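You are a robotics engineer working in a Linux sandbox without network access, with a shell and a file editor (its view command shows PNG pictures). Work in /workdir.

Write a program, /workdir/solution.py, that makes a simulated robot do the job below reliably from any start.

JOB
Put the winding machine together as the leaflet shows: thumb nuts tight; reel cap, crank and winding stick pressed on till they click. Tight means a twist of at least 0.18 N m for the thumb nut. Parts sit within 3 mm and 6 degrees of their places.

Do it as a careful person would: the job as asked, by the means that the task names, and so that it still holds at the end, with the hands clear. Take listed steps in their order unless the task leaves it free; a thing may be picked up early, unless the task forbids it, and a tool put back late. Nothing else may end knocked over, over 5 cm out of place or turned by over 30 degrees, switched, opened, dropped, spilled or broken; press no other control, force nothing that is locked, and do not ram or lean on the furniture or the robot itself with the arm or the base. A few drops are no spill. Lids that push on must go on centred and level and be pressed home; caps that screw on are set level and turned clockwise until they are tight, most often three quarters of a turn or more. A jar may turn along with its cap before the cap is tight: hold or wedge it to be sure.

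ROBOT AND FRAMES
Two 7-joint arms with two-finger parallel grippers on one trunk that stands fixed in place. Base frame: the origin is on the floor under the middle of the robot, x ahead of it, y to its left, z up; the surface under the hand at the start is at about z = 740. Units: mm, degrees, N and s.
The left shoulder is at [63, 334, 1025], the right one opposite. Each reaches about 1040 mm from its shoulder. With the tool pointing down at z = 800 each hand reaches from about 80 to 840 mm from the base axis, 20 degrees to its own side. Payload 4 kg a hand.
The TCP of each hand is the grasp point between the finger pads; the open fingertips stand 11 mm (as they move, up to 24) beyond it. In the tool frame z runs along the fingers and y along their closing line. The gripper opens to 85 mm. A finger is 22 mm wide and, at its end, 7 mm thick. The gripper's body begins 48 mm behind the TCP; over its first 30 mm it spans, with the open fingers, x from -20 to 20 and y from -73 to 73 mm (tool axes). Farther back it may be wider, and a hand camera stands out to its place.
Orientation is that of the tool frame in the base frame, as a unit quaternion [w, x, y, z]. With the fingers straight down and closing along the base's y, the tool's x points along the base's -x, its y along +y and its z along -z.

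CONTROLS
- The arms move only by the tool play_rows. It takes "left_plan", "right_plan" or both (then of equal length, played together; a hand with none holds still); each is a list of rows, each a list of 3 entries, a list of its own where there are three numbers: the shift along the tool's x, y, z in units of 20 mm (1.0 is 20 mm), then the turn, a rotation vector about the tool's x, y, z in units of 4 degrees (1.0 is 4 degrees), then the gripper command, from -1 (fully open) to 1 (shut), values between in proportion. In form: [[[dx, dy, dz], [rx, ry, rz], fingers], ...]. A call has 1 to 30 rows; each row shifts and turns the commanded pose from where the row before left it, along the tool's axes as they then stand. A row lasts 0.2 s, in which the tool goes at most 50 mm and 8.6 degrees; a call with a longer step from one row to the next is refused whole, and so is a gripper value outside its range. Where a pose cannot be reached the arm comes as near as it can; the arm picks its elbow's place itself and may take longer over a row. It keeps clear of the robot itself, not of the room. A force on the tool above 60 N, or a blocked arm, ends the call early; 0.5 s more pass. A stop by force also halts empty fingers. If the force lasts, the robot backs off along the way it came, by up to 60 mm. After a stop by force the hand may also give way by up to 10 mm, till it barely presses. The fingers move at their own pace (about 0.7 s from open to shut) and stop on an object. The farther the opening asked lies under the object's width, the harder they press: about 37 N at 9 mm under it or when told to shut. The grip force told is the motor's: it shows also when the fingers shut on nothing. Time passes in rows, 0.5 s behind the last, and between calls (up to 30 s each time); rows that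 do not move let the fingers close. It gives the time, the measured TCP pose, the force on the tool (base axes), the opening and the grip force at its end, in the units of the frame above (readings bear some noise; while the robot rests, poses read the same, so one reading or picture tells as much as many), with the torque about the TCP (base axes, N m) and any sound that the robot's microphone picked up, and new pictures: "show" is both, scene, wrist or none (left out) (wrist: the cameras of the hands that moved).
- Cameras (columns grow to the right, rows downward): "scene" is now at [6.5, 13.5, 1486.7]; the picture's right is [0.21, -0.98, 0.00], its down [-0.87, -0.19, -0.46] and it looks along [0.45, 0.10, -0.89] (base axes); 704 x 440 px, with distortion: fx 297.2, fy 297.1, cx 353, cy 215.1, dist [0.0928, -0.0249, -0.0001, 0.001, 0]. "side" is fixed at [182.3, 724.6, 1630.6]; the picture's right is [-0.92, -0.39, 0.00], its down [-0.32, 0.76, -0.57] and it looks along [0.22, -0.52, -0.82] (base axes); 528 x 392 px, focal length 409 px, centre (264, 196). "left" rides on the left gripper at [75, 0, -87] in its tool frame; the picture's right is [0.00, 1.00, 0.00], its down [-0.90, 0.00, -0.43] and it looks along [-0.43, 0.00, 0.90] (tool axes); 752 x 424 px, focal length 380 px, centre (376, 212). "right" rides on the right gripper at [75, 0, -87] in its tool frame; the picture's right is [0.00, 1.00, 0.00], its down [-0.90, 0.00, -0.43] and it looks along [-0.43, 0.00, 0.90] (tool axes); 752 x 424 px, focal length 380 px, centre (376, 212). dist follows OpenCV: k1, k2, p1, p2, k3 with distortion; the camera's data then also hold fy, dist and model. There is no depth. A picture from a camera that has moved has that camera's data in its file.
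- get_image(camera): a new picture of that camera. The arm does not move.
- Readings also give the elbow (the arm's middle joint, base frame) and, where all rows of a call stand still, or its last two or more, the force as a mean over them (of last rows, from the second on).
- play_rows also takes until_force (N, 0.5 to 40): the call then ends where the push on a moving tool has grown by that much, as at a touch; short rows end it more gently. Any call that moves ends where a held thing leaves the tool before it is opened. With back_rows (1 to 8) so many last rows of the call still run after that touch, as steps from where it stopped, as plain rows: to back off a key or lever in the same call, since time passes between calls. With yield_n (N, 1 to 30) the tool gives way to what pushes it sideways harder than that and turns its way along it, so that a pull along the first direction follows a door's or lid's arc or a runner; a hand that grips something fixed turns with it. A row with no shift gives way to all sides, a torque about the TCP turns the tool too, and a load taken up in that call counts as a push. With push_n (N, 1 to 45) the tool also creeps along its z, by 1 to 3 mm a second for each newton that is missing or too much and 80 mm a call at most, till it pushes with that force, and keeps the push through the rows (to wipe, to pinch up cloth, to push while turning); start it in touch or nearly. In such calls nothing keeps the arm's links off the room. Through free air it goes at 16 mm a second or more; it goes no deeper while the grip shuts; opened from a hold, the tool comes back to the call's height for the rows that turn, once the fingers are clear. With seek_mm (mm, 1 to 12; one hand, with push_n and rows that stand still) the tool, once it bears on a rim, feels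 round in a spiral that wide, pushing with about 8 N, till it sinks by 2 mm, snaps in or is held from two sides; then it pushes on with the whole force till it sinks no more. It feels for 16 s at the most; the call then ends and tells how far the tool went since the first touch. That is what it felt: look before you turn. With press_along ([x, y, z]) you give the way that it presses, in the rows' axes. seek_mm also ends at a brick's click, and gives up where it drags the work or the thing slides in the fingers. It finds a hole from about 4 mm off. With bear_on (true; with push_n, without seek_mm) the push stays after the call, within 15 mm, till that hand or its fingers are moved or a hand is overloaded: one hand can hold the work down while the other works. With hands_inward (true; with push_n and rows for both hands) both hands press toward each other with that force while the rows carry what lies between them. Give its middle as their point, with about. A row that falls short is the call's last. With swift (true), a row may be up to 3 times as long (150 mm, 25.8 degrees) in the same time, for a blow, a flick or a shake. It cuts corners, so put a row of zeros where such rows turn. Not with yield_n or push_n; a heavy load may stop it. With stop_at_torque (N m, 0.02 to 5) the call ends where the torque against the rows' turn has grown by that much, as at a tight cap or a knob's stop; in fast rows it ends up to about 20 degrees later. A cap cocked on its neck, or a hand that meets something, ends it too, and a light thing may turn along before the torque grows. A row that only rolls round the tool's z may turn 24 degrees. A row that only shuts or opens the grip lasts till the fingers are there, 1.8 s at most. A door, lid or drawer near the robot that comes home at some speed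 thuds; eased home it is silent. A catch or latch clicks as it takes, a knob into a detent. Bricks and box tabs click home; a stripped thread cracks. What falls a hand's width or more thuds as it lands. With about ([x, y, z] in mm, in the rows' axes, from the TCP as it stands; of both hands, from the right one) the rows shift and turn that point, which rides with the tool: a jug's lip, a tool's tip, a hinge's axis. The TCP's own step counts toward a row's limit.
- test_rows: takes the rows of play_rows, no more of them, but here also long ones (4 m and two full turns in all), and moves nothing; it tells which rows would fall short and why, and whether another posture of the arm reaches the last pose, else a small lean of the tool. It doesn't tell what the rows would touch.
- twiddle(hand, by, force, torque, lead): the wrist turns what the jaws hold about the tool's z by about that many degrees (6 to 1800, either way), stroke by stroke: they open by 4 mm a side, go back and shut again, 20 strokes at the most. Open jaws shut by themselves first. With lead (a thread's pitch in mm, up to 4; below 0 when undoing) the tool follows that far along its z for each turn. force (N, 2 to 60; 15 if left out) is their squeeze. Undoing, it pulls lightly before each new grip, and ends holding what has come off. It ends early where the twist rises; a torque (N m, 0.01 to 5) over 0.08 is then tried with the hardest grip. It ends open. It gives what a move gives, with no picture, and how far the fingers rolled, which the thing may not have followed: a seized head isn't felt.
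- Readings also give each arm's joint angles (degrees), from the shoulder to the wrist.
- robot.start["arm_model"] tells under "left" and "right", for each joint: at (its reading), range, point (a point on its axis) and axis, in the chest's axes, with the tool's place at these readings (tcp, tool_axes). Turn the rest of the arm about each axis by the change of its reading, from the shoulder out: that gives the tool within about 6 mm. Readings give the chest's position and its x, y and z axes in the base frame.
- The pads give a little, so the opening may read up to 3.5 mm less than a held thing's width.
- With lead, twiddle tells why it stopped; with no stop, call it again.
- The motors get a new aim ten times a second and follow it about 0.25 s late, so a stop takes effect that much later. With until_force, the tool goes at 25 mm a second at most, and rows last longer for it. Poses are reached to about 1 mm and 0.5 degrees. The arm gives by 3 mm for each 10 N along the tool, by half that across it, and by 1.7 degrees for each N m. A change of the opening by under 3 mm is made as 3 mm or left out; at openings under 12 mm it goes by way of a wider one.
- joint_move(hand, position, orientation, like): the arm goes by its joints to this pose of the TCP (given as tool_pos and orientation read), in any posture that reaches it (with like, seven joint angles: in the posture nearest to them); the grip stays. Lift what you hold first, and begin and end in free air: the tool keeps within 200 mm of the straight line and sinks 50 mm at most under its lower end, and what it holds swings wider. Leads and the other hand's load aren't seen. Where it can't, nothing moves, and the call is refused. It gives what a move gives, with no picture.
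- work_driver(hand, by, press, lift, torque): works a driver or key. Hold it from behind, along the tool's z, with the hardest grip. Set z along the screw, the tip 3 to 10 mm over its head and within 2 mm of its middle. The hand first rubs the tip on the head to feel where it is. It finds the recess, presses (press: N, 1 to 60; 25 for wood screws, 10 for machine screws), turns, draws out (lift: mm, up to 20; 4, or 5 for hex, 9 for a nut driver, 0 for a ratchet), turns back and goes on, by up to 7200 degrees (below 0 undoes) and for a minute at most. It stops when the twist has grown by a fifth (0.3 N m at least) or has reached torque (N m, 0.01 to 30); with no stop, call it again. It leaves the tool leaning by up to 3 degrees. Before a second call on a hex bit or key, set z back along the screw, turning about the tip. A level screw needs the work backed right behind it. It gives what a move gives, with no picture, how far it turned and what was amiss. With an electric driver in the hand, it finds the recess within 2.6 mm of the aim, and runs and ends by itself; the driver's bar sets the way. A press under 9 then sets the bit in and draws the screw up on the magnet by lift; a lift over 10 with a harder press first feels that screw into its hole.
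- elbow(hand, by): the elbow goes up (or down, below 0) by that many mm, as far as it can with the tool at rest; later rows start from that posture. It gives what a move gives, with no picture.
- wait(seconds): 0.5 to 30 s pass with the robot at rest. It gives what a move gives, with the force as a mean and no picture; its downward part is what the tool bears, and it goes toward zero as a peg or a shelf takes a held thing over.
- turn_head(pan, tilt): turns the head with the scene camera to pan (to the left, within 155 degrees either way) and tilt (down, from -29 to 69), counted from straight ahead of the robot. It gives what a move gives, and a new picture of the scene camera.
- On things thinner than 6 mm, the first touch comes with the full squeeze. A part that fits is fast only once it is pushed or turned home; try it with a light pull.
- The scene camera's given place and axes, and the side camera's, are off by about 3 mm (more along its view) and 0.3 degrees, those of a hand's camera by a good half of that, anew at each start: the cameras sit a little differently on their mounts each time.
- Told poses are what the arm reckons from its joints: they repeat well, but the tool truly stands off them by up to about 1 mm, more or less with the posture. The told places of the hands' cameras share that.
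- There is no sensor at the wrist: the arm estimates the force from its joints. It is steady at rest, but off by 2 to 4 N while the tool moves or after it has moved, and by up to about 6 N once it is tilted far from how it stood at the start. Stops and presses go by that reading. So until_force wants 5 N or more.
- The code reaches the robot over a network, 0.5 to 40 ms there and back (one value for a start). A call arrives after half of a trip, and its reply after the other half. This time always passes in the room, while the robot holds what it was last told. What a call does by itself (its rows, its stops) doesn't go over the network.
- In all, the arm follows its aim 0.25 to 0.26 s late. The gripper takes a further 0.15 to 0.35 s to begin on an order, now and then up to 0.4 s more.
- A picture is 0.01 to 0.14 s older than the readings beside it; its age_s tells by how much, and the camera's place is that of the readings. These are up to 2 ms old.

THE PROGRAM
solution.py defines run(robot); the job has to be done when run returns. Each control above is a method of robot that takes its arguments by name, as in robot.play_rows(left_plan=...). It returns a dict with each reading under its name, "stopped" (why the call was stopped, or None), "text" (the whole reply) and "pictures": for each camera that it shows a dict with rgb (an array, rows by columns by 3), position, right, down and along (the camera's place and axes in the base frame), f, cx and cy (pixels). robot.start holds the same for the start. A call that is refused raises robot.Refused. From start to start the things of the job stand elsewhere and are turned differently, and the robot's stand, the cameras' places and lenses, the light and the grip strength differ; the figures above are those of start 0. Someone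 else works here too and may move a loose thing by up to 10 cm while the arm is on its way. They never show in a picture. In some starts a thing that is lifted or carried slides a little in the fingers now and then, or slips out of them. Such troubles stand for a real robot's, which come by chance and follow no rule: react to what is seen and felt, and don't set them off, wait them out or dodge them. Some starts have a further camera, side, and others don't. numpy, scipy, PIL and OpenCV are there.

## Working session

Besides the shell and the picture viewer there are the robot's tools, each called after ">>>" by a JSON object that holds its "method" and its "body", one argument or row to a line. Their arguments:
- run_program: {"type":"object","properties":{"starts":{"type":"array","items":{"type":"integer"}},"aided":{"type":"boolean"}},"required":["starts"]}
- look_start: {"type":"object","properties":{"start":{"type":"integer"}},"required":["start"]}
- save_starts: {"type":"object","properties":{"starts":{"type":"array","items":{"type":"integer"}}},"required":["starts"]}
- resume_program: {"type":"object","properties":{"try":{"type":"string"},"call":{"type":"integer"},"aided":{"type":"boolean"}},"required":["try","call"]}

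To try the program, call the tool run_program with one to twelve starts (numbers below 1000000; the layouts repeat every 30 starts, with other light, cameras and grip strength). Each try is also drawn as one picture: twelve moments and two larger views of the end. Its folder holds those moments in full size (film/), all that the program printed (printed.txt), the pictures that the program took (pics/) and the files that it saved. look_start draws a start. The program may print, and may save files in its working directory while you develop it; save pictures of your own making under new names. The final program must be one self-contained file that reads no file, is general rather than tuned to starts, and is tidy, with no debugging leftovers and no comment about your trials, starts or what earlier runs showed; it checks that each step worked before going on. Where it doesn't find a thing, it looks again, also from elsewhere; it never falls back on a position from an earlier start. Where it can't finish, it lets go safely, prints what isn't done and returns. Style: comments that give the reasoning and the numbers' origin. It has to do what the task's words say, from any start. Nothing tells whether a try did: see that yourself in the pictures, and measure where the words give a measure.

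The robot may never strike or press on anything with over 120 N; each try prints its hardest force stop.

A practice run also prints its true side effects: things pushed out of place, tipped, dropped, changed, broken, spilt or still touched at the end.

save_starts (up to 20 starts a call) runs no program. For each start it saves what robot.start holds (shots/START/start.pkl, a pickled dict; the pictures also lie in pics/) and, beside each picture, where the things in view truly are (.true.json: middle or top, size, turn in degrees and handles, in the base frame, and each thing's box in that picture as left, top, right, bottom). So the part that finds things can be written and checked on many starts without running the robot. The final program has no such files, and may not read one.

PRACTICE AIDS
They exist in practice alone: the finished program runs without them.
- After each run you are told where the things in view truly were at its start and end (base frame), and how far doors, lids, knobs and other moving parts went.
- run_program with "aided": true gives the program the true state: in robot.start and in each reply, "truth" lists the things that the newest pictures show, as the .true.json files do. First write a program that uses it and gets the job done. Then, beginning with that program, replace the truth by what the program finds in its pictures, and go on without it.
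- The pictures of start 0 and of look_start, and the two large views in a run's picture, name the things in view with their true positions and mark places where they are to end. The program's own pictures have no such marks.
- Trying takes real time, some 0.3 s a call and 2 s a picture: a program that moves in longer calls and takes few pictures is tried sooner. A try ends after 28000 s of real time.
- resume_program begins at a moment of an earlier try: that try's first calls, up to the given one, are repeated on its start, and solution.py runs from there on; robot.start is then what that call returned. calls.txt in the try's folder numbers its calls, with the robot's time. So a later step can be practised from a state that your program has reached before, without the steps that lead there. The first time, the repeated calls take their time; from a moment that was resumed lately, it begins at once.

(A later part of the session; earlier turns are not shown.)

>>> {"method": "run_program", "body": {
  "starts": [143,145,146,147,148,150,167,169,192,153],
  "aided": true
}}

```text
start 143: the program ran to its end; ended at 661 s after 363 calls; force stops 0; side effects: none; picture: runs/017_start143/film.png
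truly, at the start (base frame, mm): drive wheel middle [586.0, -366.0, 768.0], turned -86.0 degrees; idler wheel middle [481.0, -402.0, 752.0], turned -107.0 degrees; spindle wheel middle [576.0, -216.0, 768.0], turned -86.0 degrees; spacer sleeve middle [682.0, 290.0, 755.0], turned -90.0 degrees; spacer sleeve middle [682.0, 230.0, 755.0], turned -90.0 degrees; bridge bar middle [671.0, -286.0, 761.0], turned -86.0 degrees; tension disc middle [675.0, 483.0, 744.0], turned 27.0 degrees; tension disc middle [617.0, 230.0, 749.0], turned -90.0 degrees; tension spring middle [557.0, 230.0, 753.0], turned -90.0 degrees; strip reel middle [662.0, 380.0, 758.0], turned -90.0 degrees; guide roller middle [491.0, 333.0, 757.0], turned 17.0 degrees; thumb nut middle [604.0, 485.0, 747.0], turned -87.0 degrees; thumb nut middle [505.0, 480.0, 747.0], turned -51.0 degrees; thumb nut middle [497.0, 230.0, 752.0], turned -90.0 degrees; reel cap middle [582.0, 380.0, 753.0], turned -90.0 degrees; hand crank middle [492.0, -313.0, 763.0], turned -86.0 degrees
truly, at the end (base frame, mm): drive wheel middle [657.0, -65.0, 777.0], turned -86.0 degrees; idler wheel middle [481.0, -402.0, 752.0], turned -107.0 degrees; spindle wheel middle [657.0, 14.0, 776.0], turned -87.0 degrees; spacer sleeve middle [657.0, -112.0, 760.0], turned -83.0 degrees; spacer sleeve middle [657.0, 60.0, 760.0], turned -90.0 degrees; bridge bar middle [657.0, -25.0, 774.0], turned -90.0 degrees; tension disc middle [675.0, 483.0, 744.0], turned 27.0 degrees; tension disc middle [617.0, 230.0, 749.0], turned -90.0 degrees; tension spring middle [557.0, 230.0, 753.0], turned -90.0 degrees; strip reel middle [602.0, 115.0, 763.0], turned -90.0 degrees; guide roller middle [491.0, 333.0, 757.0], turned 17.0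 degrees; thumb nut middle [604.0, 485.0, 747.0], turned -87.0 degrees; thumb nut middle [505.0, 480.0, 747.0], turned -51.0 degrees; thumb nut middle [497.0, 230.0, 752.0], turned -90.0 degrees; reel cap middle [602.0, 115.0, 786.0], turned -90.0 degrees; hand crank middle [657.0, -82.0, 808.0], turned -91.0 degrees
Trying again: the right arm was stopped on its way (stopped in row 10 (right hand): the held thing left the tool; the commanded pose is now the measured one).
Trying again: the bridge bar slipped out of the fingers.
END 9 660.8 wall 1609

start 145: the program ran to its end; ended at 503 s after 267 calls; force stops 0; side effects: none; picture: runs/017_start145/film.png
truly, at the start (base frame, mm): drive wheel middle [478.0, -312.0, 768.0], turned -99.0 degrees; idler wheel middle [490.0, -233.0, 752.0], turned -99.0 degrees; spindle wheel middle [501.0, -164.0, 768.0], turned -99.0 degrees; spacer sleeve middle [393.0, 485.0, 755.0], turned -117.0 degrees; spacer sleeve middle [582.0, 330.0, 755.0], turned -90.0 degrees; bridge bar middle [578.0, -252.0, 761.0], turned -99.0 degrees; tension disc middle [517.0, 390.0, 749.0], turned -90.0 degrees; tension disc middle [517.0, 330.0, 749.0], turned -90.0 degrees; tension spring middle [457.0, 330.0, 753.0], turned -90.0 degrees; strip reel middle [598.0, 577.0, 753.0], turned 32.0 degrees; guide roller middle [399.0, 440.0, 757.0], turned 159.0 degrees; thumb nut middle [369.0, 569.0, 747.0], turned -36.0 degrees; thumb nut middle [482.0, 576.0, 747.0], turned 110.0 degrees; thumb nut middle [397.0, 330.0, 752.0], turned -90.0 degrees; reel cap middle [482.0, 480.0, 753.0], turned -90.0 degrees; hand crank middle [398.0, -241.0, 763.0], turned -99.0 degrees
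truly, at the end (base frame, mm): drive wheel middle [557.0, 35.0, 777.0], turned -101.0 degrees; idler wheel middle [490.0, -233.0, 752.0], turned -99.0 degrees; spindle wheel middle [557.0, 114.0, 776.0], turned -98.0 degrees; spacer sleeve middle [557.0, -12.0, 760.0], turned -117.0 degrees; spacer sleeve middle [557.0, 160.0, 760.0], turned -90.0 degrees; bridge bar middle [557.0, 74.0, 774.0], turned -90.0 degrees; tension disc middle [517.0, 390.0, 749.0], turned -90.0 degrees; tension disc middle [517.0, 330.0, 749.0], turned -90.0 degrees; tension spring middle [457.0, 330.0, 753.0], turned -90.0 degrees; strip reel middle [502.0, 216.0, 763.0], turned 33.0 degrees; guide roller middle [399.0, 440.0, 757.0], turned 159.0 degrees; thumb nut middle [369.0, 569.0, 747.0], turned -36.0 degrees; thumb nut middle [482.0, 576.0, 747.0], turned 110.0 degrees; thumb nut middle [397.0, 330.0, 752.0], turned -90.0 degrees; reel cap middle [502.0, 215.0, 786.0], turned -90.0 degrees; hand crank middle [557.0, 18.0, 808.0], turned -91.0 degrees
END 9 503.2 wall 1387

start 146: the program ran to its end; ended at 789 s after 371 calls; force stops 0; side effects: none; picture: runs/017_start146/film.png
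truly, at the start (base frame, mm): drive wheel middle [517.0, -396.0, 768.0], turned -88.0 degrees; idler wheel middle [514.0, -316.0, 752.0], turned -88.0 degrees; spindle wheel middle [512.0, -246.0, 768.0], turned -88.0 degrees; spacer sleeve middle [649.0, 466.0, 750.0], turned 33.0 degrees; spacer sleeve middle [632.0, 230.0, 755.0], turned -90.0 degrees; bridge bar middle [604.0, -318.0, 761.0], turned -88.0 degrees; tension disc middle [567.0, 290.0, 749.0], turned -90.0 degrees; tension disc middle [567.0, 230.0, 749.0], turned -90.0 degrees; tension spring middle [507.0, 230.0, 753.0], turned -90.0 degrees; strip reel middle [612.0, 380.0, 758.0], turned -90.0 degrees; guide roller middle [507.0, 290.0, 757.0], turned -90.0 degrees; thumb nut middle [547.0, 476.0, 747.0], turned 148.0 degrees; thumb nut middle [437.0, 319.0, 752.0], turned -38.0 degrees; thumb nut middle [447.0, 230.0, 752.0], turned -90.0 degrees; reel cap middle [434.0, 378.0, 753.0], turned -180.0 degrees; hand crank middle [425.0, -414.0, 754.0], turned 1.0 degrees
truly, at the end (base frame, mm): drive wheel middle [607.0, -65.0, 777.0], turned -87.0 degrees; idler wheel middle [514.0, -316.0, 752.0], turned -88.0 degrees; spindle wheel middle [607.0, 14.0, 776.0], turned -86.0 degrees; spacer sleeve middle [607.0, -112.0, 760.0], turned 33.0 degrees; spacer sleeve middle [607.0, 60.0, 760.0], turned -90.0 degrees; bridge bar middle [607.0, -26.0, 774.0], turned -90.0 degrees; tension disc middle [567.0, 290.0, 749.0], turned -90.0 degrees; tension disc middle [567.0, 230.0, 749.0], turned -90.0 degrees; tension spring middle [507.0, 230.0, 753.0], turned -90.0 degrees; strip reel middle [552.0, 115.0, 763.0], turned -89.0 degrees; guide roller middle [507.0, 290.0, 757.0], turned -90.0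 degrees; thumb nut middle [547.0, 476.0, 747.0], turned 148.0 degrees; thumb nut middle [437.0, 319.0, 752.0], turned -38.0 degrees; thumb nut middle [447.0, 230.0, 752.0], turned -90.0 degrees; reel cap middle [552.0, 115.0, 786.0], turned -179.0 degrees; hand crank middle [607.0, -82.0, 808.0], turned -91.0 degrees
Trying again: the crank lies a little otherwise than it was seen.
END 9 788.7 wall 2155

start 147: the program ran to its end; ended at 538 s after 294 calls; force stops 0; side effects: none; picture: runs/017_start147/film.png
truly, at the start (base frame, mm): drive wheel middle [531.0, -297.0, 768.0], turned -100.0 degrees; idler wheel middle [411.0, -298.0, 752.0], turned -57.0 degrees; spindle wheel middle [558.0, -150.0, 768.0], turned -100.0 degrees; spacer sleeve middle [632.0, 390.0, 755.0], turned -90.0 degrees; spacer sleeve middle [632.0, 330.0, 755.0], turned -90.0 degrees; bridge bar middle [633.0, -240.0, 761.0], turned -100.0 degrees; tension disc middle [567.0, 390.0, 749.0], turned -90.0 degrees; tension disc middle [567.0, 330.0, 749.0], turned -90.0 degrees; tension spring middle [507.0, 330.0, 753.0], turned -90.0 degrees; strip reel middle [612.0, 480.0, 758.0], turned -90.0 degrees; guide roller middle [665.0, 585.0, 752.0], turned -164.0 degrees; thumb nut middle [582.0, 562.0, 747.0], turned -175.0 degrees; thumb nut middle [433.0, 403.0, 752.0], turned -98.0 degrees; thumb nut middle [447.0, 330.0, 752.0], turned -90.0 degrees; reel cap middle [425.0, 580.0, 748.0], turned 86.0 degrees; hand crank middle [453.0, -224.0, 763.0], turned -100.0 degrees
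truly, at the end (base frame, mm): drive wheel middle [607.0, 35.0, 777.0], turned -100.0 degrees; idler wheel middle [411.0, -298.0, 752.0], turned -57.0 degrees; spindle wheel middle [607.0, 114.0, 776.0], turned -100.0 degrees; spacer sleeve middle [608.0, -12.0, 760.0], turned -90.0 degrees; spacer sleeve middle [607.0, 160.0, 760.0], turned -90.0 degrees; bridge bar middle [607.0, 75.0, 774.0], turned -90.0 degrees; tension disc middle [567.0, 390.0, 749.0], turned -90.0 degrees; tension disc middle [567.0, 330.0, 749.0], turned -90.0 degrees; tension spring middle [507.0, 330.0, 753.0], turned -90.0 degrees; strip reel middle [552.0, 216.0, 763.0], turned -90.0 degrees; guide roller middle [665.0, 585.0, 752.0], turned -164.0 degrees; thumb nut middle [582.0, 562.0, 747.0], turned -175.0 degrees; thumb nut middle [433.0, 403.0, 752.0], turned -98.0 degrees; thumb nut middle [447.0, 330.0, 752.0], turned -90.0 degrees; reel cap middle [552.0, 215.0, 786.0], turned 84.0 degrees; hand crank middle [607.0, 18.0, 808.0], turned -90.0 degrees
Trying again: the crank is not home.
END 9 537.5 wall 1453

start 148: the program ran to its end; ended at 649 s after 356 calls; force stops 0; side effects: none; picture: runs/017_start148/film.png
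truly, at the start (base frame, mm): drive wheel middle [473.0, -396.0, 768.0], turned -87.0 degrees; idler wheel middle [468.0, -316.0, 752.0], turned -87.0 degrees; spindle wheel middle [465.0, -246.0, 768.0], turned -87.0 degrees; spacer sleeve middle [589.0, 284.0, 755.0], turned -91.0 degrees; spacer sleeve middle [588.0, 224.0, 755.0], turned -91.0 degrees; bridge bar middle [558.0, -316.0, 761.0], turned -87.0 degrees; tension disc middle [521.0, 480.0, 744.0], turned -99.0 degrees; tension disc middle [523.0, 226.0, 749.0], turned -91.0 degrees; tension spring middle [463.0, 227.0, 753.0], turned -91.0 degrees; strip reel middle [570.0, 375.0, 758.0], turned -91.0 degrees; guide roller middle [442.0, 472.0, 752.0], turned 30.0 degrees; thumb nut middle [378.0, 345.0, 752.0], turned 51.0 degrees; thumb nut middle [404.0, 288.0, 752.0], turned -91.0 degrees; thumb nut middle [403.0, 228.0, 752.0], turned -91.0 degrees; reel cap middle [587.0, 446.0, 748.0], turned 113.0 degrees; hand crank middle [390.0, -369.0, 754.0], turned -111.0 degrees
truly, at the end (base frame, mm): drive wheel middle [557.0, -66.0, 777.0], turned -87.0 degrees; idler wheel middle [468.0, -316.0, 752.0], turned -87.0 degrees; spindle wheel middle [557.0, 14.0, 776.0], turned -87.0 degrees; spacer sleeve middle [557.0, 60.0, 760.0], turned -91.0 degrees; spacer sleeve middle [557.0, -112.0, 760.0], turned -91.0 degrees; bridge bar middle [557.0, -27.0, 774.0], turned -90.0 degrees; tension disc middle [521.0, 480.0, 744.0], turned -99.0 degrees; tension disc middle [523.0, 226.0, 749.0], turned -91.0 degrees; tension spring middle [463.0, 227.0, 753.0], turned -91.0 degrees; strip reel middle [503.0, 115.0, 763.0], turned -91.0 degrees; guide roller middle [442.0, 472.0, 752.0], turned 30.0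 degrees; thumb nut middle [378.0, 345.0, 752.0], turned 51.0 degrees; thumb nut middle [404.0, 288.0, 752.0], turned -91.0 degrees; thumb nut middle [403.0, 228.0, 752.0], turned -91.0 degrees; reel cap middle [502.0, 115.0, 786.0], turned 112.0 degrees; hand crank middle [557.0, -83.0, 808.0], turned -90.0 degrees
END 9 648.6 wall 1722

start 150: the program ran to its end; ended at 611 s after 341 calls; force stops 0; side effects: none; picture: runs/017_start150/film.png
truly, at the start (base frame, mm): drive wheel middle [431.0, -332.0, 768.0], turned -89.0 degrees; idler wheel middle [429.0, -252.0, 752.0], turned -89.0 degrees; spindle wheel middle [427.0, -182.0, 768.0], turned -89.0 degrees; spacer sleeve middle [391.0, 534.0, 750.0], turned 127.0 degrees; spacer sleeve middle [526.0, 272.0, 755.0], turned -91.0 degrees; bridge bar middle [519.0, -255.0, 761.0], turned -89.0 degrees; tension disc middle [462.0, 333.0, 749.0], turned -91.0 degrees; tension disc middle [461.0, 273.0, 749.0], turned -91.0 degrees; tension spring middle [401.0, 274.0, 753.0], turned -91.0 degrees; strip reel middle [509.0, 423.0, 758.0], turned -91.0 degrees; guide roller middle [463.0, 528.0, 752.0], turned 5.0 degrees; thumb nut middle [321.0, 388.0, 752.0], turned 74.0 degrees; thumb nut middle [342.0, 335.0, 752.0], turned -91.0 degrees; thumb nut middle [341.0, 275.0, 752.0], turned -91.0 degrees; reel cap middle [429.0, 424.0, 753.0], turned -91.0 degrees; hand crank middle [304.0, -346.0, 754.0], turned -69.0 degrees
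truly, at the end (base frame, mm): drive wheel middle [507.0, -16.0, 777.0], turned -88.0 degrees; idler wheel middle [429.0, -252.0, 752.0], turned -89.0 degrees; spindle wheel middle [507.0, 64.0, 776.0], turned -93.0 degrees; spacer sleeve middle [507.0, -62.0, 760.0], turned 126.0 degrees; spacer sleeve middle [507.0, 110.0, 760.0], turned -91.0 degrees; bridge bar middle [507.0, 25.0, 774.0], turned -90.0 degrees; tension disc middle [462.0, 333.0, 749.0], turned -91.0 degrees; tension disc middle [461.0, 273.0, 749.0], turned -91.0 degrees; tension spring middle [401.0, 274.0, 753.0], turned -91.0 degrees; strip reel middle [452.0, 166.0, 763.0], turned -91.0 degrees; guide roller middle [463.0, 528.0, 752.0], turned 5.0 degrees; thumb nut middle [321.0, 388.0, 752.0], turned 74.0 degrees; thumb nut middle [342.0, 335.0, 752.0], turned -91.0 degrees; thumb nut middle [341.0, 275.0, 752.0], turned -91.0 degrees; reel cap middle [452.0, 165.0, 786.0], turned -91.0 degrees; hand crank middle [507.0, -33.0, 808.0], turned -90.0 degrees
Trying again: the spindle wheel is not where it was seen.
END 9 611.2 wall 1577

start 167: the program ran to its end; ended at 260 s after 109 calls; force stops 0; side effects: none; picture: runs/017_start167/film.png
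truly, at the start (base frame, mm): drive wheel middle [458.0, -349.0, 763.0], turned 89.0 degrees; idler wheel middle [484.0, -174.0, 752.0], turned -89.0 degrees; spindle wheel middle [482.0, -104.0, 768.0], turned -89.0 degrees; spacer sleeve middle [587.0, 379.0, 755.0], turned -89.0 degrees; spacer sleeve middle [587.0, 319.0, 755.0], turned -89.0 degrees; bridge bar middle [574.0, -177.0, 761.0], turned -89.0 degrees; tension disc middle [522.0, 378.0, 749.0], turned -89.0 degrees; tension disc middle [522.0, 318.0, 749.0], turned -89.0 degrees; tension spring middle [462.0, 317.0, 753.0], turned -89.0 degrees; strip reel middle [415.0, 582.0, 753.0], turned -129.0 degrees; guide roller middle [462.0, 377.0, 757.0], turned -89.0 degrees; thumb nut middle [393.0, 509.0, 752.0], turned -51.0 degrees; thumb nut middle [395.0, 394.0, 752.0], turned -170.0 degrees; thumb nut middle [402.0, 317.0, 752.0], turned -89.0 degrees; reel cap middle [406.0, 447.0, 753.0], turned -5.0 degrees; hand crank middle [376.0, -248.0, 755.0], turned 62.0 degrees
truly, at the end (base frame, mm): drive wheel middle [484.0, -119.0, 768.0], turned 81.0 degrees; idler wheel middle [484.0, -174.0, 752.0], turned -89.0 degrees; spindle wheel middle [557.0, 114.0, 776.0], turned -88.0 degrees; spacer sleeve middle [587.0, 379.0, 755.0], turned -89.0 degrees; spacer sleeve middle [587.0, 319.0, 755.0], turned -89.0 degrees; bridge bar middle [574.0, -177.0, 761.0], turned -89.0 degrees; tension disc middle [522.0, 378.0, 749.0], turned -89.0 degrees; tension disc middle [522.0, 318.0, 749.0], turned -89.0 degrees; tension spring middle [462.0, 317.0, 753.0], turned -89.0 degrees; strip reel middle [415.0, 582.0, 753.0], turned -129.0 degrees; guide roller middle [462.0, 377.0, 757.0], turned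 -89.0 degrees; thumb nut middle [393.0, 509.0, 752.0], turned -51.0 degrees; thumb nut middle [395.0, 394.0, 752.0], turned -170.0 degrees; thumb nut middle [402.0, 317.0, 752.0], turned -89.0 degrees; reel cap middle [406.0, 447.0, 753.0], turned -5.0 degrees; hand crank middle [376.0, -248.0, 755.0], turned 62.0 degrees
Trying again: the right arm was stopped on its way (stopped in row 10 (right hand): the force on the tool changed by as much as was asked; the commanded pose now lies on the row's line, as far along as the tool got).
Trying again: the right arm was stopped on its way (stopped in row 14 (right hand): the force on the tool changed by as much as was asked; the commanded pose now lies on the row's line, as far along as the tool got).
Trying again: the right arm was stopped on its way (stopped in row 14 (right hand): the force on the tool changed by as much as was asked; the commanded pose now lies on the row's line, as far along as the tool got).
Trying again: the right arm was stopped on its way (stopped in row 14 (right hand): the force on the tool changed by as much as was asked; the commanded pose now lies on the row's line, as far along as the tool got).
Trying again: the right arm was stopped on its way (stopped in row 14 (right hand): the force on the tool changed by as much as was asked; the commanded pose now lies on the row's line, as far along as the tool got).
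Trying again: the right arm was stopped on its way (stopped in row 14 (right hand): the force on the tool changed by as much as was asked; the commanded pose now lies on the row's line, as far along as the tool got).
Trying again: the right arm was stopped on its way (stopped in row 14 (right hand): the force on the tool changed by as much as was asked; the commanded pose now lies on the row's line, as far along as the tool got).
Trying again: the right arm was stopped on its way (stopped in row 14 (right hand): the force on the tool changed by as much as was asked; the commanded pose now lies on the row's line, as far along as the tool got).
Trying again: the right arm was stopped on its way (stopped in row 14 (right hand): the force on the tool changed by as much as was asked; the commanded pose now lies on the row's line, as far along as the tool got).
Trying again: the right arm was stopped on its way (stopped in row 14 (right hand): the force on the tool changed by as much as was asked; the commanded pose now lies on the row's line, as far along as the tool got).
Stopped the drive wheel could not be fitted
END 1 259.8 wall 787

start 169: the program ran to its end; ended at 604 s after 332 calls; force stops 0; side effects: none; picture: runs/017_start169/film.png
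truly, at the start (base frame, mm): drive wheel middle [442.0, -365.0, 768.0], turned -90.0 degrees; idler wheel middle [390.0, -442.0, 747.0], turned -115.0 degrees; spindle wheel middle [442.0, -215.0, 768.0], turned -90.0 degrees; spacer sleeve middle [534.0, 280.0, 755.0], turned -91.0 degrees; spacer sleeve middle [532.0, 220.0, 755.0], turned -91.0 degrees; bridge bar middle [532.0, -290.0, 761.0], turned -90.0 degrees; tension disc middle [434.0, 470.0, 744.0], turned 91.0 degrees; tension disc middle [467.0, 221.0, 749.0], turned -91.0 degrees; tension spring middle [407.0, 223.0, 753.0], turned -91.0 degrees; strip reel middle [516.0, 370.0, 758.0], turned -91.0 degrees; guide roller middle [409.0, 283.0, 757.0], turned -91.0 degrees; thumb nut middle [335.0, 323.0, 752.0], turned -66.0 degrees; thumb nut middle [334.0, 410.0, 752.0], turned 1.0 degrees; thumb nut middle [347.0, 225.0, 752.0], turned -91.0 degrees; reel cap middle [520.0, 468.0, 748.0], turned -101.0 degrees; hand crank middle [329.0, -350.0, 754.0], turned 120.0 degrees
truly, at the end (base frame, mm): drive wheel middle [507.0, -66.0, 777.0], turned -89.0 degrees; idler wheel middle [390.0, -442.0, 747.0], turned -115.0 degrees; spindle wheel middle [507.0, 13.0, 776.0], turned -91.0 degrees; spacer sleeve middle [507.0, 60.0, 760.0], turned -91.0 degrees; spacer sleeve middle [507.0, -112.0, 760.0], turned -92.0 degrees; bridge bar middle [508.0, -27.0, 774.0], turned -90.0 degrees; tension disc middle [434.0, 470.0, 744.0], turned 91.0 degrees; tension disc middle [467.0, 222.0, 749.0], turned -91.0 degrees; tension spring middle [407.0, 223.0, 753.0], turned -91.0 degrees; strip reel middle [452.0, 115.0, 763.0], turned -92.0 degrees; guide roller middle [409.0, 283.0, 757.0], turned -91.0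 degrees; thumb nut middle [335.0, 323.0, 752.0], turned -66.0 degrees; thumb nut middle [334.0, 410.0, 752.0], turned 1.0 degrees; thumb nut middle [347.0, 225.0, 752.0], turned -91.0 degrees; reel cap middle [452.0, 115.0, 786.0], turned -101.0 degrees; hand crank middle [507.0, -83.0, 808.0], turned -90.0 degrees
Trying again: the spindle wheel is not where it was seen.
END 9 604.4 wall 1675

start 192: the program ran to its end; ended at 650 s after 360 calls; force stops 0; side effects: none; picture: runs/017_start192/film.png
truly, at the start (base frame, mm): drive wheel middle [434.0, -435.0, 768.0], turned -93.0 degrees; idler wheel middle [326.0, -343.0, 752.0], turned -141.0 degrees; spindle wheel middle [443.0, -286.0, 768.0], turned -93.0 degrees; spacer sleeve middle [327.0, 260.0, 755.0], turned 83.0 degrees; spacer sleeve middle [532.0, 180.0, 755.0], turned -90.0 degrees; bridge bar middle [528.0, -366.0, 761.0], turned -93.0 degrees; tension disc middle [467.0, 240.0, 749.0], turned -90.0 degrees; tension disc middle [467.0, 180.0, 749.0], turned -90.0 degrees; tension spring middle [407.0, 180.0, 753.0], turned -90.0 degrees; strip reel middle [570.0, 431.0, 753.0], turned 149.0 degrees; guide roller middle [483.0, 420.0, 752.0], turned 113.0 degrees; thumb nut middle [328.0, 336.0, 752.0], turned -144.0 degrees; thumb nut middle [369.0, 418.0, 747.0], turned -83.0 degrees; thumb nut middle [347.0, 180.0, 752.0], turned -90.0 degrees; reel cap middle [432.0, 330.0, 753.0], turned -90.0 degrees; hand crank middle [328.0, -422.0, 754.0], turned 43.0 degrees
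truly, at the end (base frame, mm): drive wheel middle [507.0, -115.0, 777.0], turned -96.0 degrees; idler wheel middle [326.0, -343.0, 752.0], turned -141.0 degrees; spindle wheel middle [507.0, -36.0, 776.0], turned -94.0 degrees; spacer sleeve middle [507.0, -162.0, 760.0], turned 147.0 degrees; spacer sleeve middle [507.0, 9.0, 760.0], turned -72.0 degrees; bridge bar middle [507.0, -77.0, 774.0], turned -90.0 degrees; tension disc middle [467.0, 240.0, 749.0], turned -90.0 degrees; tension disc middle [467.0, 180.0, 749.0], turned -90.0 degrees; tension spring middle [407.0, 180.0, 753.0], turned -90.0 degrees; strip reel middle [452.0, 66.0, 763.0], turned 148.0 degrees; guide roller middle [483.0, 420.0, 752.0], turned 113.0 degrees; thumb nut middle [328.0, 336.0, 752.0], turned -144.0 degrees; thumb nut middle [369.0, 418.0, 747.0], turned -83.0 degrees; thumb nut middle [347.0, 180.0, 752.0], turned -90.0 degrees; reel cap middle [452.0, 65.0, 786.0], turned -90.0 degrees; hand crank middle [507.0, -132.0, 808.0], turned -90.0 degrees
END 9 649.9 wall 1664

start 153: the program ran to its end; ended at 729 s after 399 calls; force stops 0; side effects: none; picture: runs/017_start153/film.png
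truly, at the start (base frame, mm): drive wheel middle [628.0, -471.0, 768.0], turned -87.0 degrees; idler wheel middle [623.0, -391.0, 752.0], turned -87.0 degrees; spindle wheel middle [620.0, -321.0, 768.0], turned -87.0 degrees; spacer sleeve middle [616.0, 385.0, 750.0], turned 97.0 degrees; spacer sleeve middle [759.0, 128.0, 755.0], turned -88.0 degrees; bridge bar middle [714.0, -391.0, 761.0], turned -87.0 degrees; tension disc middle [692.0, 186.0, 749.0], turned -88.0 degrees; tension disc middle [694.0, 126.0, 749.0], turned -88.0 degrees; tension spring middle [634.0, 124.0, 753.0], turned -88.0 degrees; strip reel middle [734.0, 277.0, 758.0], turned -88.0 degrees; guide roller middle [588.0, 366.0, 750.0], turned -178.0 degrees; thumb nut middle [562.0, 242.0, 752.0], turned 151.0 degrees; thumb nut middle [572.0, 182.0, 752.0], turned -88.0 degrees; thumb nut middle [574.0, 122.0, 752.0], turned -88.0 degrees; reel cap middle [654.0, 274.0, 753.0], turned -88.0 degrees; hand crank middle [517.0, -419.0, 754.0], turned 18.0 degrees
truly, at the end (base frame, mm): drive wheel middle [707.0, -166.0, 777.0], turned -87.0 degrees; idler wheel middle [623.0, -391.0, 752.0], turned -87.0 degrees; spindle wheel middle [707.0, -86.0, 776.0], turned -87.0 degrees; spacer sleeve middle [708.0, -211.0, 760.0], turned 127.0 degrees; spacer sleeve middle [707.0, -39.0, 760.0], turned -99.0 degrees; bridge bar middle [707.0, -125.0, 774.0], turned -90.0 degrees; tension disc middle [692.0, 186.0, 749.0], turned -88.0 degrees; tension disc middle [694.0, 126.0, 749.0], turned -88.0 degrees; tension spring middle [634.0, 124.0, 753.0], turned -88.0 degrees; strip reel middle [652.0, 15.0, 763.0], turned -88.0 degrees; guide roller middle [588.0, 366.0, 750.0], turned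 -178.0 degrees; thumb nut middle [562.0, 242.0, 752.0], turned 151.0 degrees; thumb nut middle [572.0, 182.0, 752.0], turned -88.0 degrees; thumb nut middle [574.0, 122.0, 752.0], turned -88.0 degrees; reel cap middle [652.0, 15.0, 786.0], turned -88.0 degrees; hand crank middle [708.0, -183.0, 808.0], turned -89.0 degrees
Trying again: the fingers met something on their way to the crank.
END 9 729.1 wall 1745
```

```bash
cd /workdir; sed -n 1,60p runs/017_start167/log.txt | cut -c1-170 | awk 'NR<48'; echo; for s in 143 145 146 147 148 150 169 192 153; do echo == $s $(grep -A14 "> stick" runs/017_start$s/log.txt | grep -E "  top|press [234]" | cut -c8-70 | tr '\n' ';'); done
```

```text
   8 plate left [-1.4 -1.3 -0.6] [526.1 110.5 750. ] -89.83 0.85
  18 tray left [495.4 397.4 745.1] 0.85
  25 plate right [-0.1  0.2  2.1] [528.2 110.  750. ] -89.97 0.83
  35 tray right [ 485.2 -179.1  745.3] 0.88
  35 found crank [ 377. -248.  755.] 101 0.52
  35 > spindle wheel right direct worth 15.7 tilt 0 hand [ 0.   0.  42.9] 0 t 69.6
  40  see 0.61 [0.82, 0.66] [-0.1 -0.3  0. ] [0. 0. 0.] TRUE  wheel [-1.4  0.4 -0.8] 
  45  grip 12.1 [-0.3 -0.2  0.2] [0.5 0.  0. ]
  49    slides [0.82 0.8  0.53 0.47] [ 0.1  0.  -0. ]
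  49    hover 12.1 TRUE  wheel [-1.7  0.6  0.4] 
  49  plate [0.1 0.3 0.2] 0.83
  53  down [-0.4 -0.8  0.1] [-2.5 -1.9  5.3] 
  56  seen [ 0.2  0.2 -1.1] -0.0 0.81 0.52 seat TRUE  wheel [-1.3  0.2 -0.7] 
  56 > drive wheel right direct worth 15.7 tilt 0 hand [ 0.   0.  42.9] 0 t 130.8
  61  see 0.6 [0.55, 0.68] [0.1 0.1 0. ] [0. 0. 0.] TRUE  wheel [-1.2  0.9 -0.5] 
  69  grip 12.1 [-0.9 -1.   0. ] [-0.3  0.   0.3]
  73    slides [0.33 0.36 0.36 0.38] [ 1.1  0.1 -0.3]
  73    hover 12.1 TRUE  wheel [ -1.   -0.  -22.7] tilt=1
  73  plate [-0.1  0.4  0.1] 0.9
  76     astray [ 0.5  0.  -3.3] [0.3 0.3 0.2]
  78  down [-0.3 -0.1 24. ] [-2.6 -0.6  0.3] stopped in row 4 (right hand): the force on the tool changed by as much as was asked; the commanded pose now l
  79  seek [ 0.5 -2.7 23. ] [2.7 2.  5.7] the right tool went since the first touch: [-3.1, -0.9, -1.1]
  80     astray [-0.2  0.4 -0.3] [0.5 0.2 1.1]
  81     astray [-0.9 -2.6  6. ] [ 0.3 -0.5  0.1]
  83 travel stopped [561.  38. 834.] [558.  35. 819.] stopped in row 10 (right hand): the force on the tool changed by as much as was asked; the commanded pose now 
  83 TROUBLE the right arm was stopped on its way (stopped in row 10 (right hand): the force on the tool changed by as much as was asked; the commanded pose now lies on t
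  85 travel stopped [ 484. -119.  810.] [ 484. -119.  795.] stopped in row 14 (right hand): the force on the tool changed by as much as was asked; the commanded pose now 
  85 TROUBLE the right arm was stopped on its way (stopped in row 14 (right hand): the force on the tool changed by as much as was asked; the commanded pose now lies on t
  87 travel stopped [ 484. -119.  810.] [ 484. -119.  795.] stopped in row 14 (right hand): the force on the tool changed by as much as was asked; the commanded pose now 
  87 TROUBLE the right arm was stopped on its way (stopped in row 14 (right hand): the force on the tool changed by as much as was asked; the commanded pose now lies on t
  89 travel stopped [ 484. -118.  810.] [ 484. -119.  795.] stopped in row 14 (right hand): the force on the tool changed by as much as was asked; the commanded pose now 
  89 TROUBLE the right arm was stopped on its way (stopped in row 14 (right hand): the force on the tool changed by as much as was asked; the commanded pose now lies on t
  91 travel stopped [ 484. -119.  810.] [ 484. -119.  795.] stopped in row 14 (right hand): the force on the tool changed by as much as was asked; the commanded pose now 
  91 TROUBLE the right arm was stopped on its way (stopped in row 14 (right hand): the force on the tool changed by as much as was asked; the commanded pose now lies on t
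  93 travel stopped [ 484. -119.  809.] [ 484. -119.  795.] stopped in row 14 (right hand): the force on the tool changed by as much as was asked; the commanded pose now 
  93 TROUBLE the right arm was stopped on its way (stopped in row 14 (right hand): the force on the tool changed by as much as was asked; the commanded pose now lies on t
  95 travel stopped [ 484. -119.  809.] [ 484. -119.  795.] stopped in row 14 (right hand): the force on the tool changed by as much as was asked; the commanded pose now 
  95 TROUBLE the right arm was stopped on its way (stopped in row 14 (right hand): the force on the tool changed by as much as was asked; the commanded pose now lies on t
  97 travel stopped [ 484. -119.  809.] [ 484. -119.  795.] stopped in row 14 (right hand): the force on the tool changed by as much as was asked; the commanded pose now 
  97 TROUBLE the right arm was stopped on its way (stopped in row 14 (right hand): the force on the tool changed by as much as was asked; the commanded pose now lies on t
  99 travel stopped [ 483. -119.  809.] [ 484. -119.  795.] stopped in row 14 (right hand): the force on the tool changed by as much as was asked; the commanded pose now 
  99 TROUBLE the right arm was stopped on its way (stopped in row 14 (right hand): the force on the tool changed by as much as was asked; the commanded pose now lies on t
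 101 travel stopped [ 484. -119.  809.] [ 484. -119.  795.] stopped in row 14 (right hand): the force on the tool changed by as much as was asked; the commanded pose now 
 101 TROUBLE the right arm was stopped on its way (stopped in row 14 (right hand): the force on the tool changed by as much as was asked; the commanded pose now lies on t
 103 travel stopped [ 484. -119.  809.] [ 484. -119.  795.] stopped in row 14 (right hand): the force on the tool changed by as much as was asked; the commanded pose now 
 109 FINAL drive wheel [153.9 -72.8  -8.5] 0 
 109 FINAL idler wheel [256.4 -72.9  -8. ] 0 

== 143 top [1.1 1.2 3.9] [0.7 0.2 0.5] True;press 25 [ 3.7 1.5 -5.2] [ 0.7 -1. 24.4] 0.0 heard: snap;
== 145 top [1.2 0.2 3.7] [0.8 1.3 0. ] True;press 25 [ 3.5 3. -5.5] [-1.1 0.5 24.8] 0.0 heard: snap;
== 146 top [-0.2 0.3 4.7] [-1. -0.9 -0.7] True;press 25 [ 3.1 1.8 -5.7] [ 0. -2. 24.3] 0.0 heard: snap;
== 147 top [0.2 0.9 3.4] [-1.2 -0.2 -0.2] True;press 25 [ 2.2 0.8 -4.9] [-1. -1.2 24.3] 0.0 heard: snap;
== 148 top [1.1 0.1 0.2] [ 1.5 -0.6 1.8] True;press 25 [ 3.2 2.4 -2. ] [ 0.3 -3.1 25.2] 0.0 heard: snap;
== 150 top [0.1 0.5 3.4] [ 0.3 1.2 -0.2] True;press 25 [ 2.8 2.7 -5.4] [-1.1 0.9 24.2] 0.0 heard: snap;
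== 169 top [0.8 0.3 4.3] [1.1 1.2 1.7] True;press 25 [ 3. 2.4 -5.9] [ 1.2 -0.5 25. ] 0.0 heard: snap;
== 192 top [0.5 0.8 1. ] [0.4 0. 1.2] True;press 25 [ 3.7 2.2 -1.8] [-0.1 -1. 24.5] 0.0 heard: snap;
== 153 top [0.9 0.4 4.6] [-1. -0.2 -0.1] True;press 25 [ 4.3 1.5 -5.7] [-1.5 -0.8 22.9] 0.0 heard: snap;
```

View /workdir/runs/017_start167/film.png

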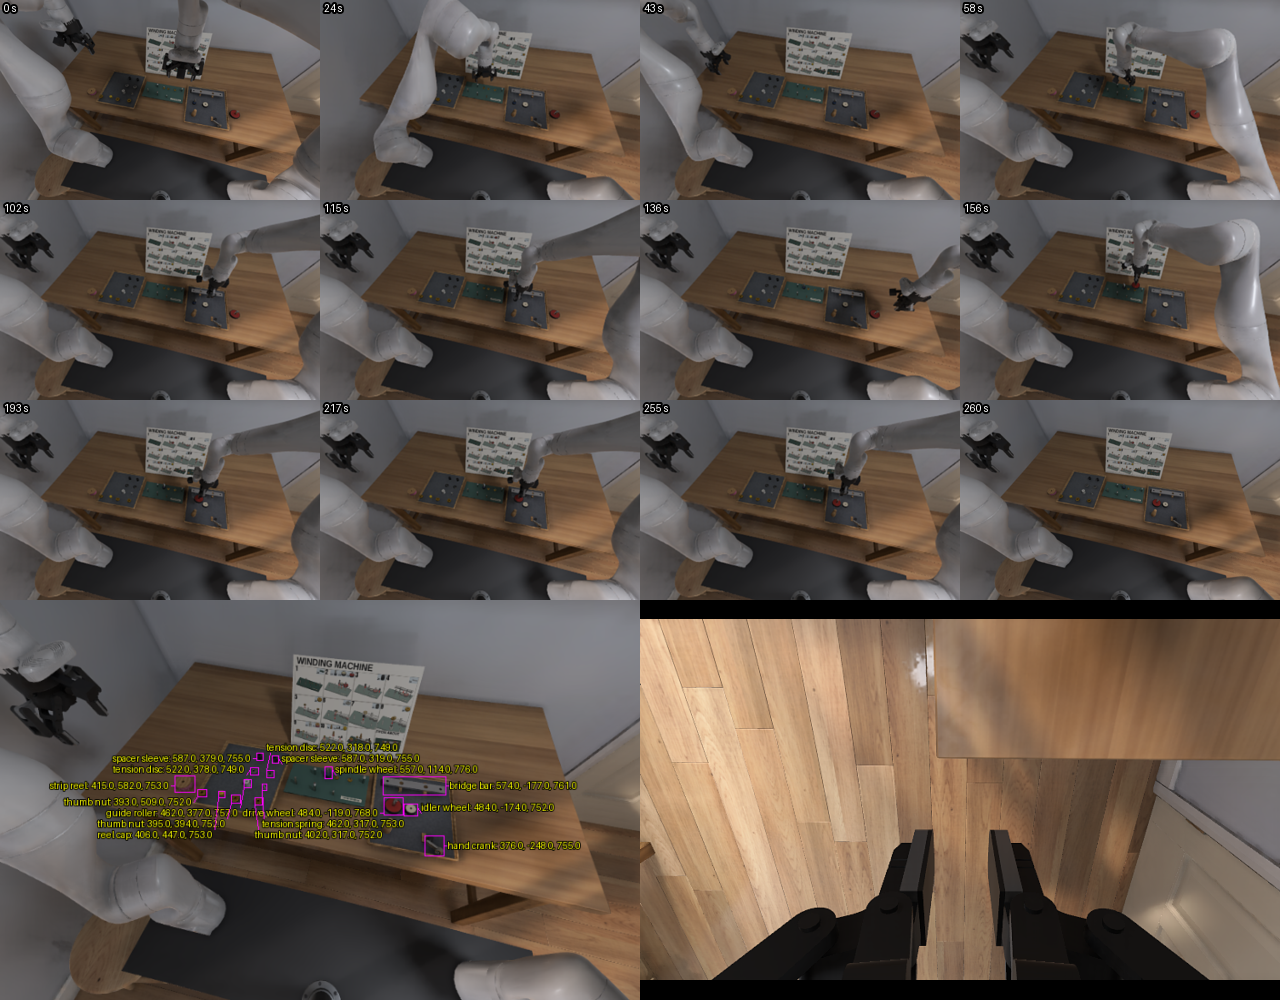

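```bash
cd /workdir && grep -A34 "> crank" runs/017_start147/log.txt | cut -c1-150 | awk '!s[$0]++' | head -36; echo; grep -B4 -A8 " blocked" runs/017_start153/log.txt | cut -c1-150; echo; grep -h " crank \(left\|right\) \[" runs/017_*/log.txt | cut -c1-100;  grep -h -E "  top" runs/017_*/log.txt | grep -c False
```

```text
 195 > crank right direct worth 13.4 tilt 1 hand [ 0.   0.  25.8] 0 t 368.8
 199     astray [ 1.2 -2.2 -2.1] [ 0.1 -0.   0. ]
 202  see 0.62 [0.87, 0.64] [-0.2 -0.1 -0. ] [-0. -0.  0.] TRUE  crank [-0.9  0.3 -0.1] yaw=-100.0
 210  grip 20.0 [-1.  -0.5 -0.1] [-0.6  0.  -0. ]
 214    slides [0.71 0.68 0.54 0.5 ] [ 0.1 -0.1 -0.9]
 214    hover 20.0 TRUE  crank [-1.4  1.1 -0.4] tilt=1 yaw=-91.0
 214  plate [-0.5  0.1  0.1] 0.87
 218  down [-0.5  0.1  2.2] [-3.  -2.4  6.1] 
 219   press 16 [ 0.2  0.1 -0.3] [-6.  -3.7 16.7] 20.0 
 220   ease [-1.7 -0.8  4.4] 20.0 
 222     astray [-0.2 -0.7  3.3] [ 0.4 -0.1 -0. ]
 228   top [1.  1.  1.3] [-1.8 -0.4  8.2] False
 229     astray [-1.3 -0.2  6.6] [ 0.2  0.  -0. ]
 231 TROUBLE the crank is not home
 231 > crank left direct worth 13.0 tilt 0 hand [ 0.   0.  25.8] 0 t 426.2
 233     astray [0.9 1.2 3. ] [-0.2 -0.1  0.1]
 237  see 0.55 [0.59, 0.71] [-0.2 -0.7  1.6] [ 0.   0.  -0.8] TRUE  crank [-0.8 -0.  -0.5] tilt=1 yaw=-90.0
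 242  grip 20.0 [ 1.7 -0.4  0.8] [0.5 0.  0.1]
 246    slides [0.73 0.72 0.65 0.46] [-0.  -0.1 -0.6]
 246    hover 20.0 TRUE  crank [-0.3  0.4 -1.4] tilt=1 yaw=-90.0
 246  plate [-0.2  0.1  0.2] 0.84
 250  down [0.4 0.6 1.9] [0.  0.  4.7] 
 251    HEARD snap
 251   press 16 [ 0.1 -0.4 -1.3] [-2.5  2.5 15.1] 20.0 heard: snap
 252   ease [1.2 0.4 4.8] 20.0 
 254     astray [-1.   0.4  3.9] [-0.6 -0.5 -0. ]
 255 > stick right direct worth 13.9 tilt 0 hand [ 0.   0.  26.2] 0 t 467.3
 261  see 0.71 [0.95, 0.86] [0.3 0.4 2.3] [0. 0. 0.] TRUE  wheel [ -64.5 -163.2  -27.7] 
 266  grip 27.6 [-1.9  0.2  0. ] [-0.1  0.  -0.1]
 270    slides [0.92 0.91 0.86 0.43] [ 0.4 -0.2  0.2]
 270    hover 27.6 TRUE  wheel [ -1.7   0.7 -62. ] 
 270  plate [-0.1 -0.  -0. ] 0.87
 274  down [-0.8  0.2  4.5] [0.4 0.6 0.4] stopped in row 8 (right hand): the force on the tool changed by as much as was asked; the commanded pose now
 275   press 10 [0.3 0.9 0. ] [-2.5 -1.6 10. ] 27.6 
 276   ease [-0.7 -0.1  4. ] 27.6 
 278     astray [-0.6 -0.   3.6] [ 0.1 -0.1 -0. ]

 270  down [-0.9  1.7 -0.5] [-2.6 -2.2  4.6] 
 272     astray [0.6 0.5 4.1] [ 0.   0.2 -0. ]
 273 > crank right prepare worth 10.7 tilt 90 hand [36.  21.7 37. ] 55 t 497.5
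 278  see 0.45 [0.67, 0.6] [-1.  -0.2 -0. ] [-0.   0.   0.9] TRUE  crank [ 0.5 -1.2  0.5] tilt=90 yaw=61.0
 282  blocked [0.1 2.2 5.9] [ 0.3 -1.2 -0.3]
 283 TROUBLE the fingers met something on their way to the crank
 293 found crank [561. -90. 749.] 89 0.58
 293 > crank right prepare worth 15.4 tilt 89 hand [ 0.5 23.4  6.8] 90 t 524.8
 294     astray [-0.1 -0.1 -0.4] [ 0.5 -0.4  0.4]
 298  see 0.52 [0.62, 0.62] [0.1 0.1 0. ] [ 0.  -0.   0.5] TRUE  crank [ 0.3 -1.5  0.3] tilt=90 yaw=61.0
 303  grip 14.1 [-0.3  0.2 -0.7] [-0.3  0.  -0.3]
 307    slides [0.62 0.46 0.41 0.4 ] [-0.5 -0.1 -1.4]
 307    hover 14.1 TRUE  crank [-0.1 -1.6 -0.9] tilt=91 yaw=60.0

 359  crank right [ 0.1 -0.1  0.8] -1.0 0.78 TRUE  crank [ 0.1 -0.9  0.6] yaw=-91.0
 264  crank right [-0.2 -0.1  0.5] -1.0 0.8 TRUE  crank [ 0.  -0.4  0.2] yaw=-91.0
 367  crank right [ 0.  -0.2  0.5] -1.0 0.72 TRUE  crank [-0.4  0.2 -0. ] yaw=-91.0
 290  crank right [-0.1  0.8  0.6] 0.0 0.82 TRUE  crank [-0.8  0.2  0.3] yaw=-90.0
 341  crank right [1.5 0.6 1. ] 1.0 0.75 TRUE  crank [-0.2 -1.2  0.4] tilt=1 yaw=-89.0
 352  crank right [1.1 0.1 1. ] 1.0 0.76 TRUE  crank [-0.4 -0.2  0.5] tilt=1 yaw=-90.0
 338  crank right [0.9 0.6 1.1] 0.2 0.8 TRUE  crank [ 1.2 -1.   0.5] tilt=1 yaw=-90.0
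 396  crank right [1.2 1.1 1. ] 1.7 0.74 TRUE  crank [ 1.6 -3.1  0. ] tilt=1 yaw=-89.0
 317  crank right [ 1.4 -0.   0.9] 0.5 0.69 TRUE  crank [ 0.1 -0.2  0.5] tilt=1 yaw=-90.0
 328  crank right [1.2 0.1 0.6] 0.3 0.7 TRUE  crank [ 0.2 -0.2  0.4] tilt=1 yaw=-90.0
 318  crank right [1.4 0.2 1. ] 0.5 0.76 TRUE  crank [-2.2 -0.5  0.4] tilt=1 yaw=-90.0
 329  crank right [2.7 0.3 0.6] 1.5 0.59 TRUE  crank [-2.1 -2.7 -0.6] tilt=4 yaw=-90.0
 340  crank right [3.  0.7 0.8] 1.6 0.59 TRUE  crank [-2.2 -3.6 -0.7] tilt=4 yaw=-91.0
 348  crank right [3.6 0.9 0.8] 1.9 0.56 TRUE  crank [-2.2 -3.6 -0.6] tilt=5 yaw=-90.0
 356  crank right [0.1 0.1 0.8] -0.2 0.77 TRUE  crank [-2.3  0.3  0.5] tilt=1 yaw=-90.0
1
```

```bash
cd /workdir && sed -n 275,283p runs/017_start153/calls.txt | cut -c1-260; ls runs/017_start153/pics | sed -n 1,400p | tr '\n' ' ' | cut -c1-300; echo; grep -h -E "FINAL (spindle|drive|crank)" runs/017_*/log.txt | cut -c12- | sort | tr '\n' ';'; echo; for d in runs/017_*; do awk -v d=${d: -3} '$2==">"{k=$3} $2=="press"&&$3>20&&k!="stick"{print d,k,$0}' $d/log.txt | cut -c1-80; done; cat t_crank.py | head -12
```

```text
275 501.9 s get_image
276 504.4 s play_rows
277 507.6 s play_rows
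278 507.6 s get_image
279 509.0 s play_rows
280 510.1 s play_rows
281 511.2 s play_rows
282 513.4 s play_rows
283 514.8 s play_rows
000_left.json 000_left.png 000_right.json 000_right.png 000_scene.json 000_scene.png 000_side.json 000_side.png 006_left.json 006_left.png 008_left.json 008_left.png 011_left.json 011_left.png 014_left.json 014_left.png 016_left.json 016_left.png 018_left.json 018_left.png 020_left.json 020_left.png

crank [ 0.3 -0.4  0.1] 0 -91.0;crank [ 0.5 -0.1  0.1] 0 -90.0;crank [ 0.7 -0.6  0.1] 1 -90.0;crank [ 1.  -0.6  0.1] 1 -90.0;crank [ 265.9 -181.1  -52.8] 102 62.0;crank [-0.1  0.6  0.1] 0 -91.0;crank [-0.3  0.1  0.1] 0 -91.0;crank [-0.4 -2.3  0.1] 1 -90.0;crank [0.7 0.  0.1] 1 -90.0;crank [3.2 0.8 0.1] 1 -89.0;drive wheel [ 0.2 -0.1  0.5] 0 ;drive wheel [ 0.4 -0.6  0.5] 1 ;drive wheel [ 0.7 -0.6  0.5] 1 ;drive wheel [ 2.9 -0.1  0.5] 1 ;drive wheel [-0.  -0.4  0.5] 0 ;drive wheel [-0.4  0.6  0.5] 0 ;drive wheel [-0.6  0.2  0.5] 0 ;drive wheel [-0.7 -2.4  0.5] 1 ;drive wheel [0.4 0.  0.5] 1 ;drive wheel [153.9 -72.8  -8.5] 0 ;spindle wheel [ 0.1  0.9 -0.5] 0 ;spindle wheel [ 0.2 -0.2 -0.5] 0 ;spindle wheel [ 0.4  0.1 -0.5] 0 ;spindle wheel [ 1.9  0.3 -0.5] 0 ;spindle wheel [-0.  -0.5 -0.5] 0 ;spindle wheel [-0.3 -0.8 -0.5] 0 ;spindle wheel [-0.4  0.6 -0.5] 0 ;spindle wheel [-0.6  0.3 -0.5] 0 ;spindle wheel [-0.6 -0.7 -0.5] 0 ;spindle wheel [-0.7 -2.5 -0.5] 0 ;
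143 crank  321   press 25 [ 1.3  0.8 -1.4] [-5.4 -3.3 24.7] 0.0 heard: snap
145 crank  225   press 25 [ 1.3  0.9 -1.7] [-6.5 -0.8 24.4] 0.0 heard: snap
146 crank  324   press 25 [ 2.4  1.1 -1.5] [-6.6 -2.4 26. ] 0.0 heard: snap
148 cap  216   press 25 [ 0.2  0.3 -1.7] [-6.6  4.4 25.4] 0.0 heard: snap
148 crank  300   press 25 [ 1.2 -0.4 -1.4] [-5.4  6.  24.3] 0.0 heard: snap
150 cap  217   press 25 [ 0.5  0.  -1.4] [-1.8  2.4 23.5] 0.0 heard: snap
150 crank  298   press 25 [ 0.4 -0.7 -1.4] [-4.8  5.1 25.2] 0.0 heard: snap
153 cap  244   press 25 [ 0.2  0.  -1.2] [-9.4  3.7 24.6] 0.0 heard: snap
169 cap  223   press 25 [ 0.9  0.2 -1.5] [-7.6  4.4 24.6] 0.0 heard: snap
169 crank  276   press 25 [ 1.5 -0.4 -0.3] [-6.6  6.1 24.6] 0.0 
169 crank  277   press 35 [ 0.8  0.1 -1.1] [-9.2  8.4 35.7] 0.0 heard: snap
192 cap  201   press 25 [ 0.3 -0.1 -1.6] [-7.1  5.8 25.3] 0.0 heard: snap
192 crank  277   press 25 [ 1.  -0.5 -0.7] [-4.   5.3 24.8] 0.0 
192 crank  278   press 35 [ 0.8 -0.2 -1. ] [-7.1  9.2 35. ] 0.0 heard: snap
# collect the close looks at the crank with truth-based start poses
from dev import *
import re
def mount_of(run,hand):
    cf=run+f'/m_{hand}.pkl'
    if not os.path.exists(cf):
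        L=[l for l in open(run+'/log.txt') if ' plate '+hand in l][0]; p=[float(x) for x in L.replace('[',' ').replace(']',' ').split()[3:]]
        fs=sorted(glob.glob(f'{run}/pics/*_{hand}.png'))[1:9]
        m,plate,_=calibrate([WV(f) for f in fs[:3]],level(*p[3:7]))
        t=[float(x) for x in [l for l in open(run+'/log.txt') if ' tray '+hand in l][0].replace('[',' ').replace(']',' ').split()[3:6]]
        V=[WV(f,m) for f in fs[3:]]; felt=np.array([(t[0]+x,t[1]+y,745) for x in range(-100,101,11) for y in range(-100,101,12)],float)
        g=np.median(log_colour(np.vstack([sample(v.rgb,v.project(felt)[None])[0][v.sees(felt)] for v in V])),0)
```

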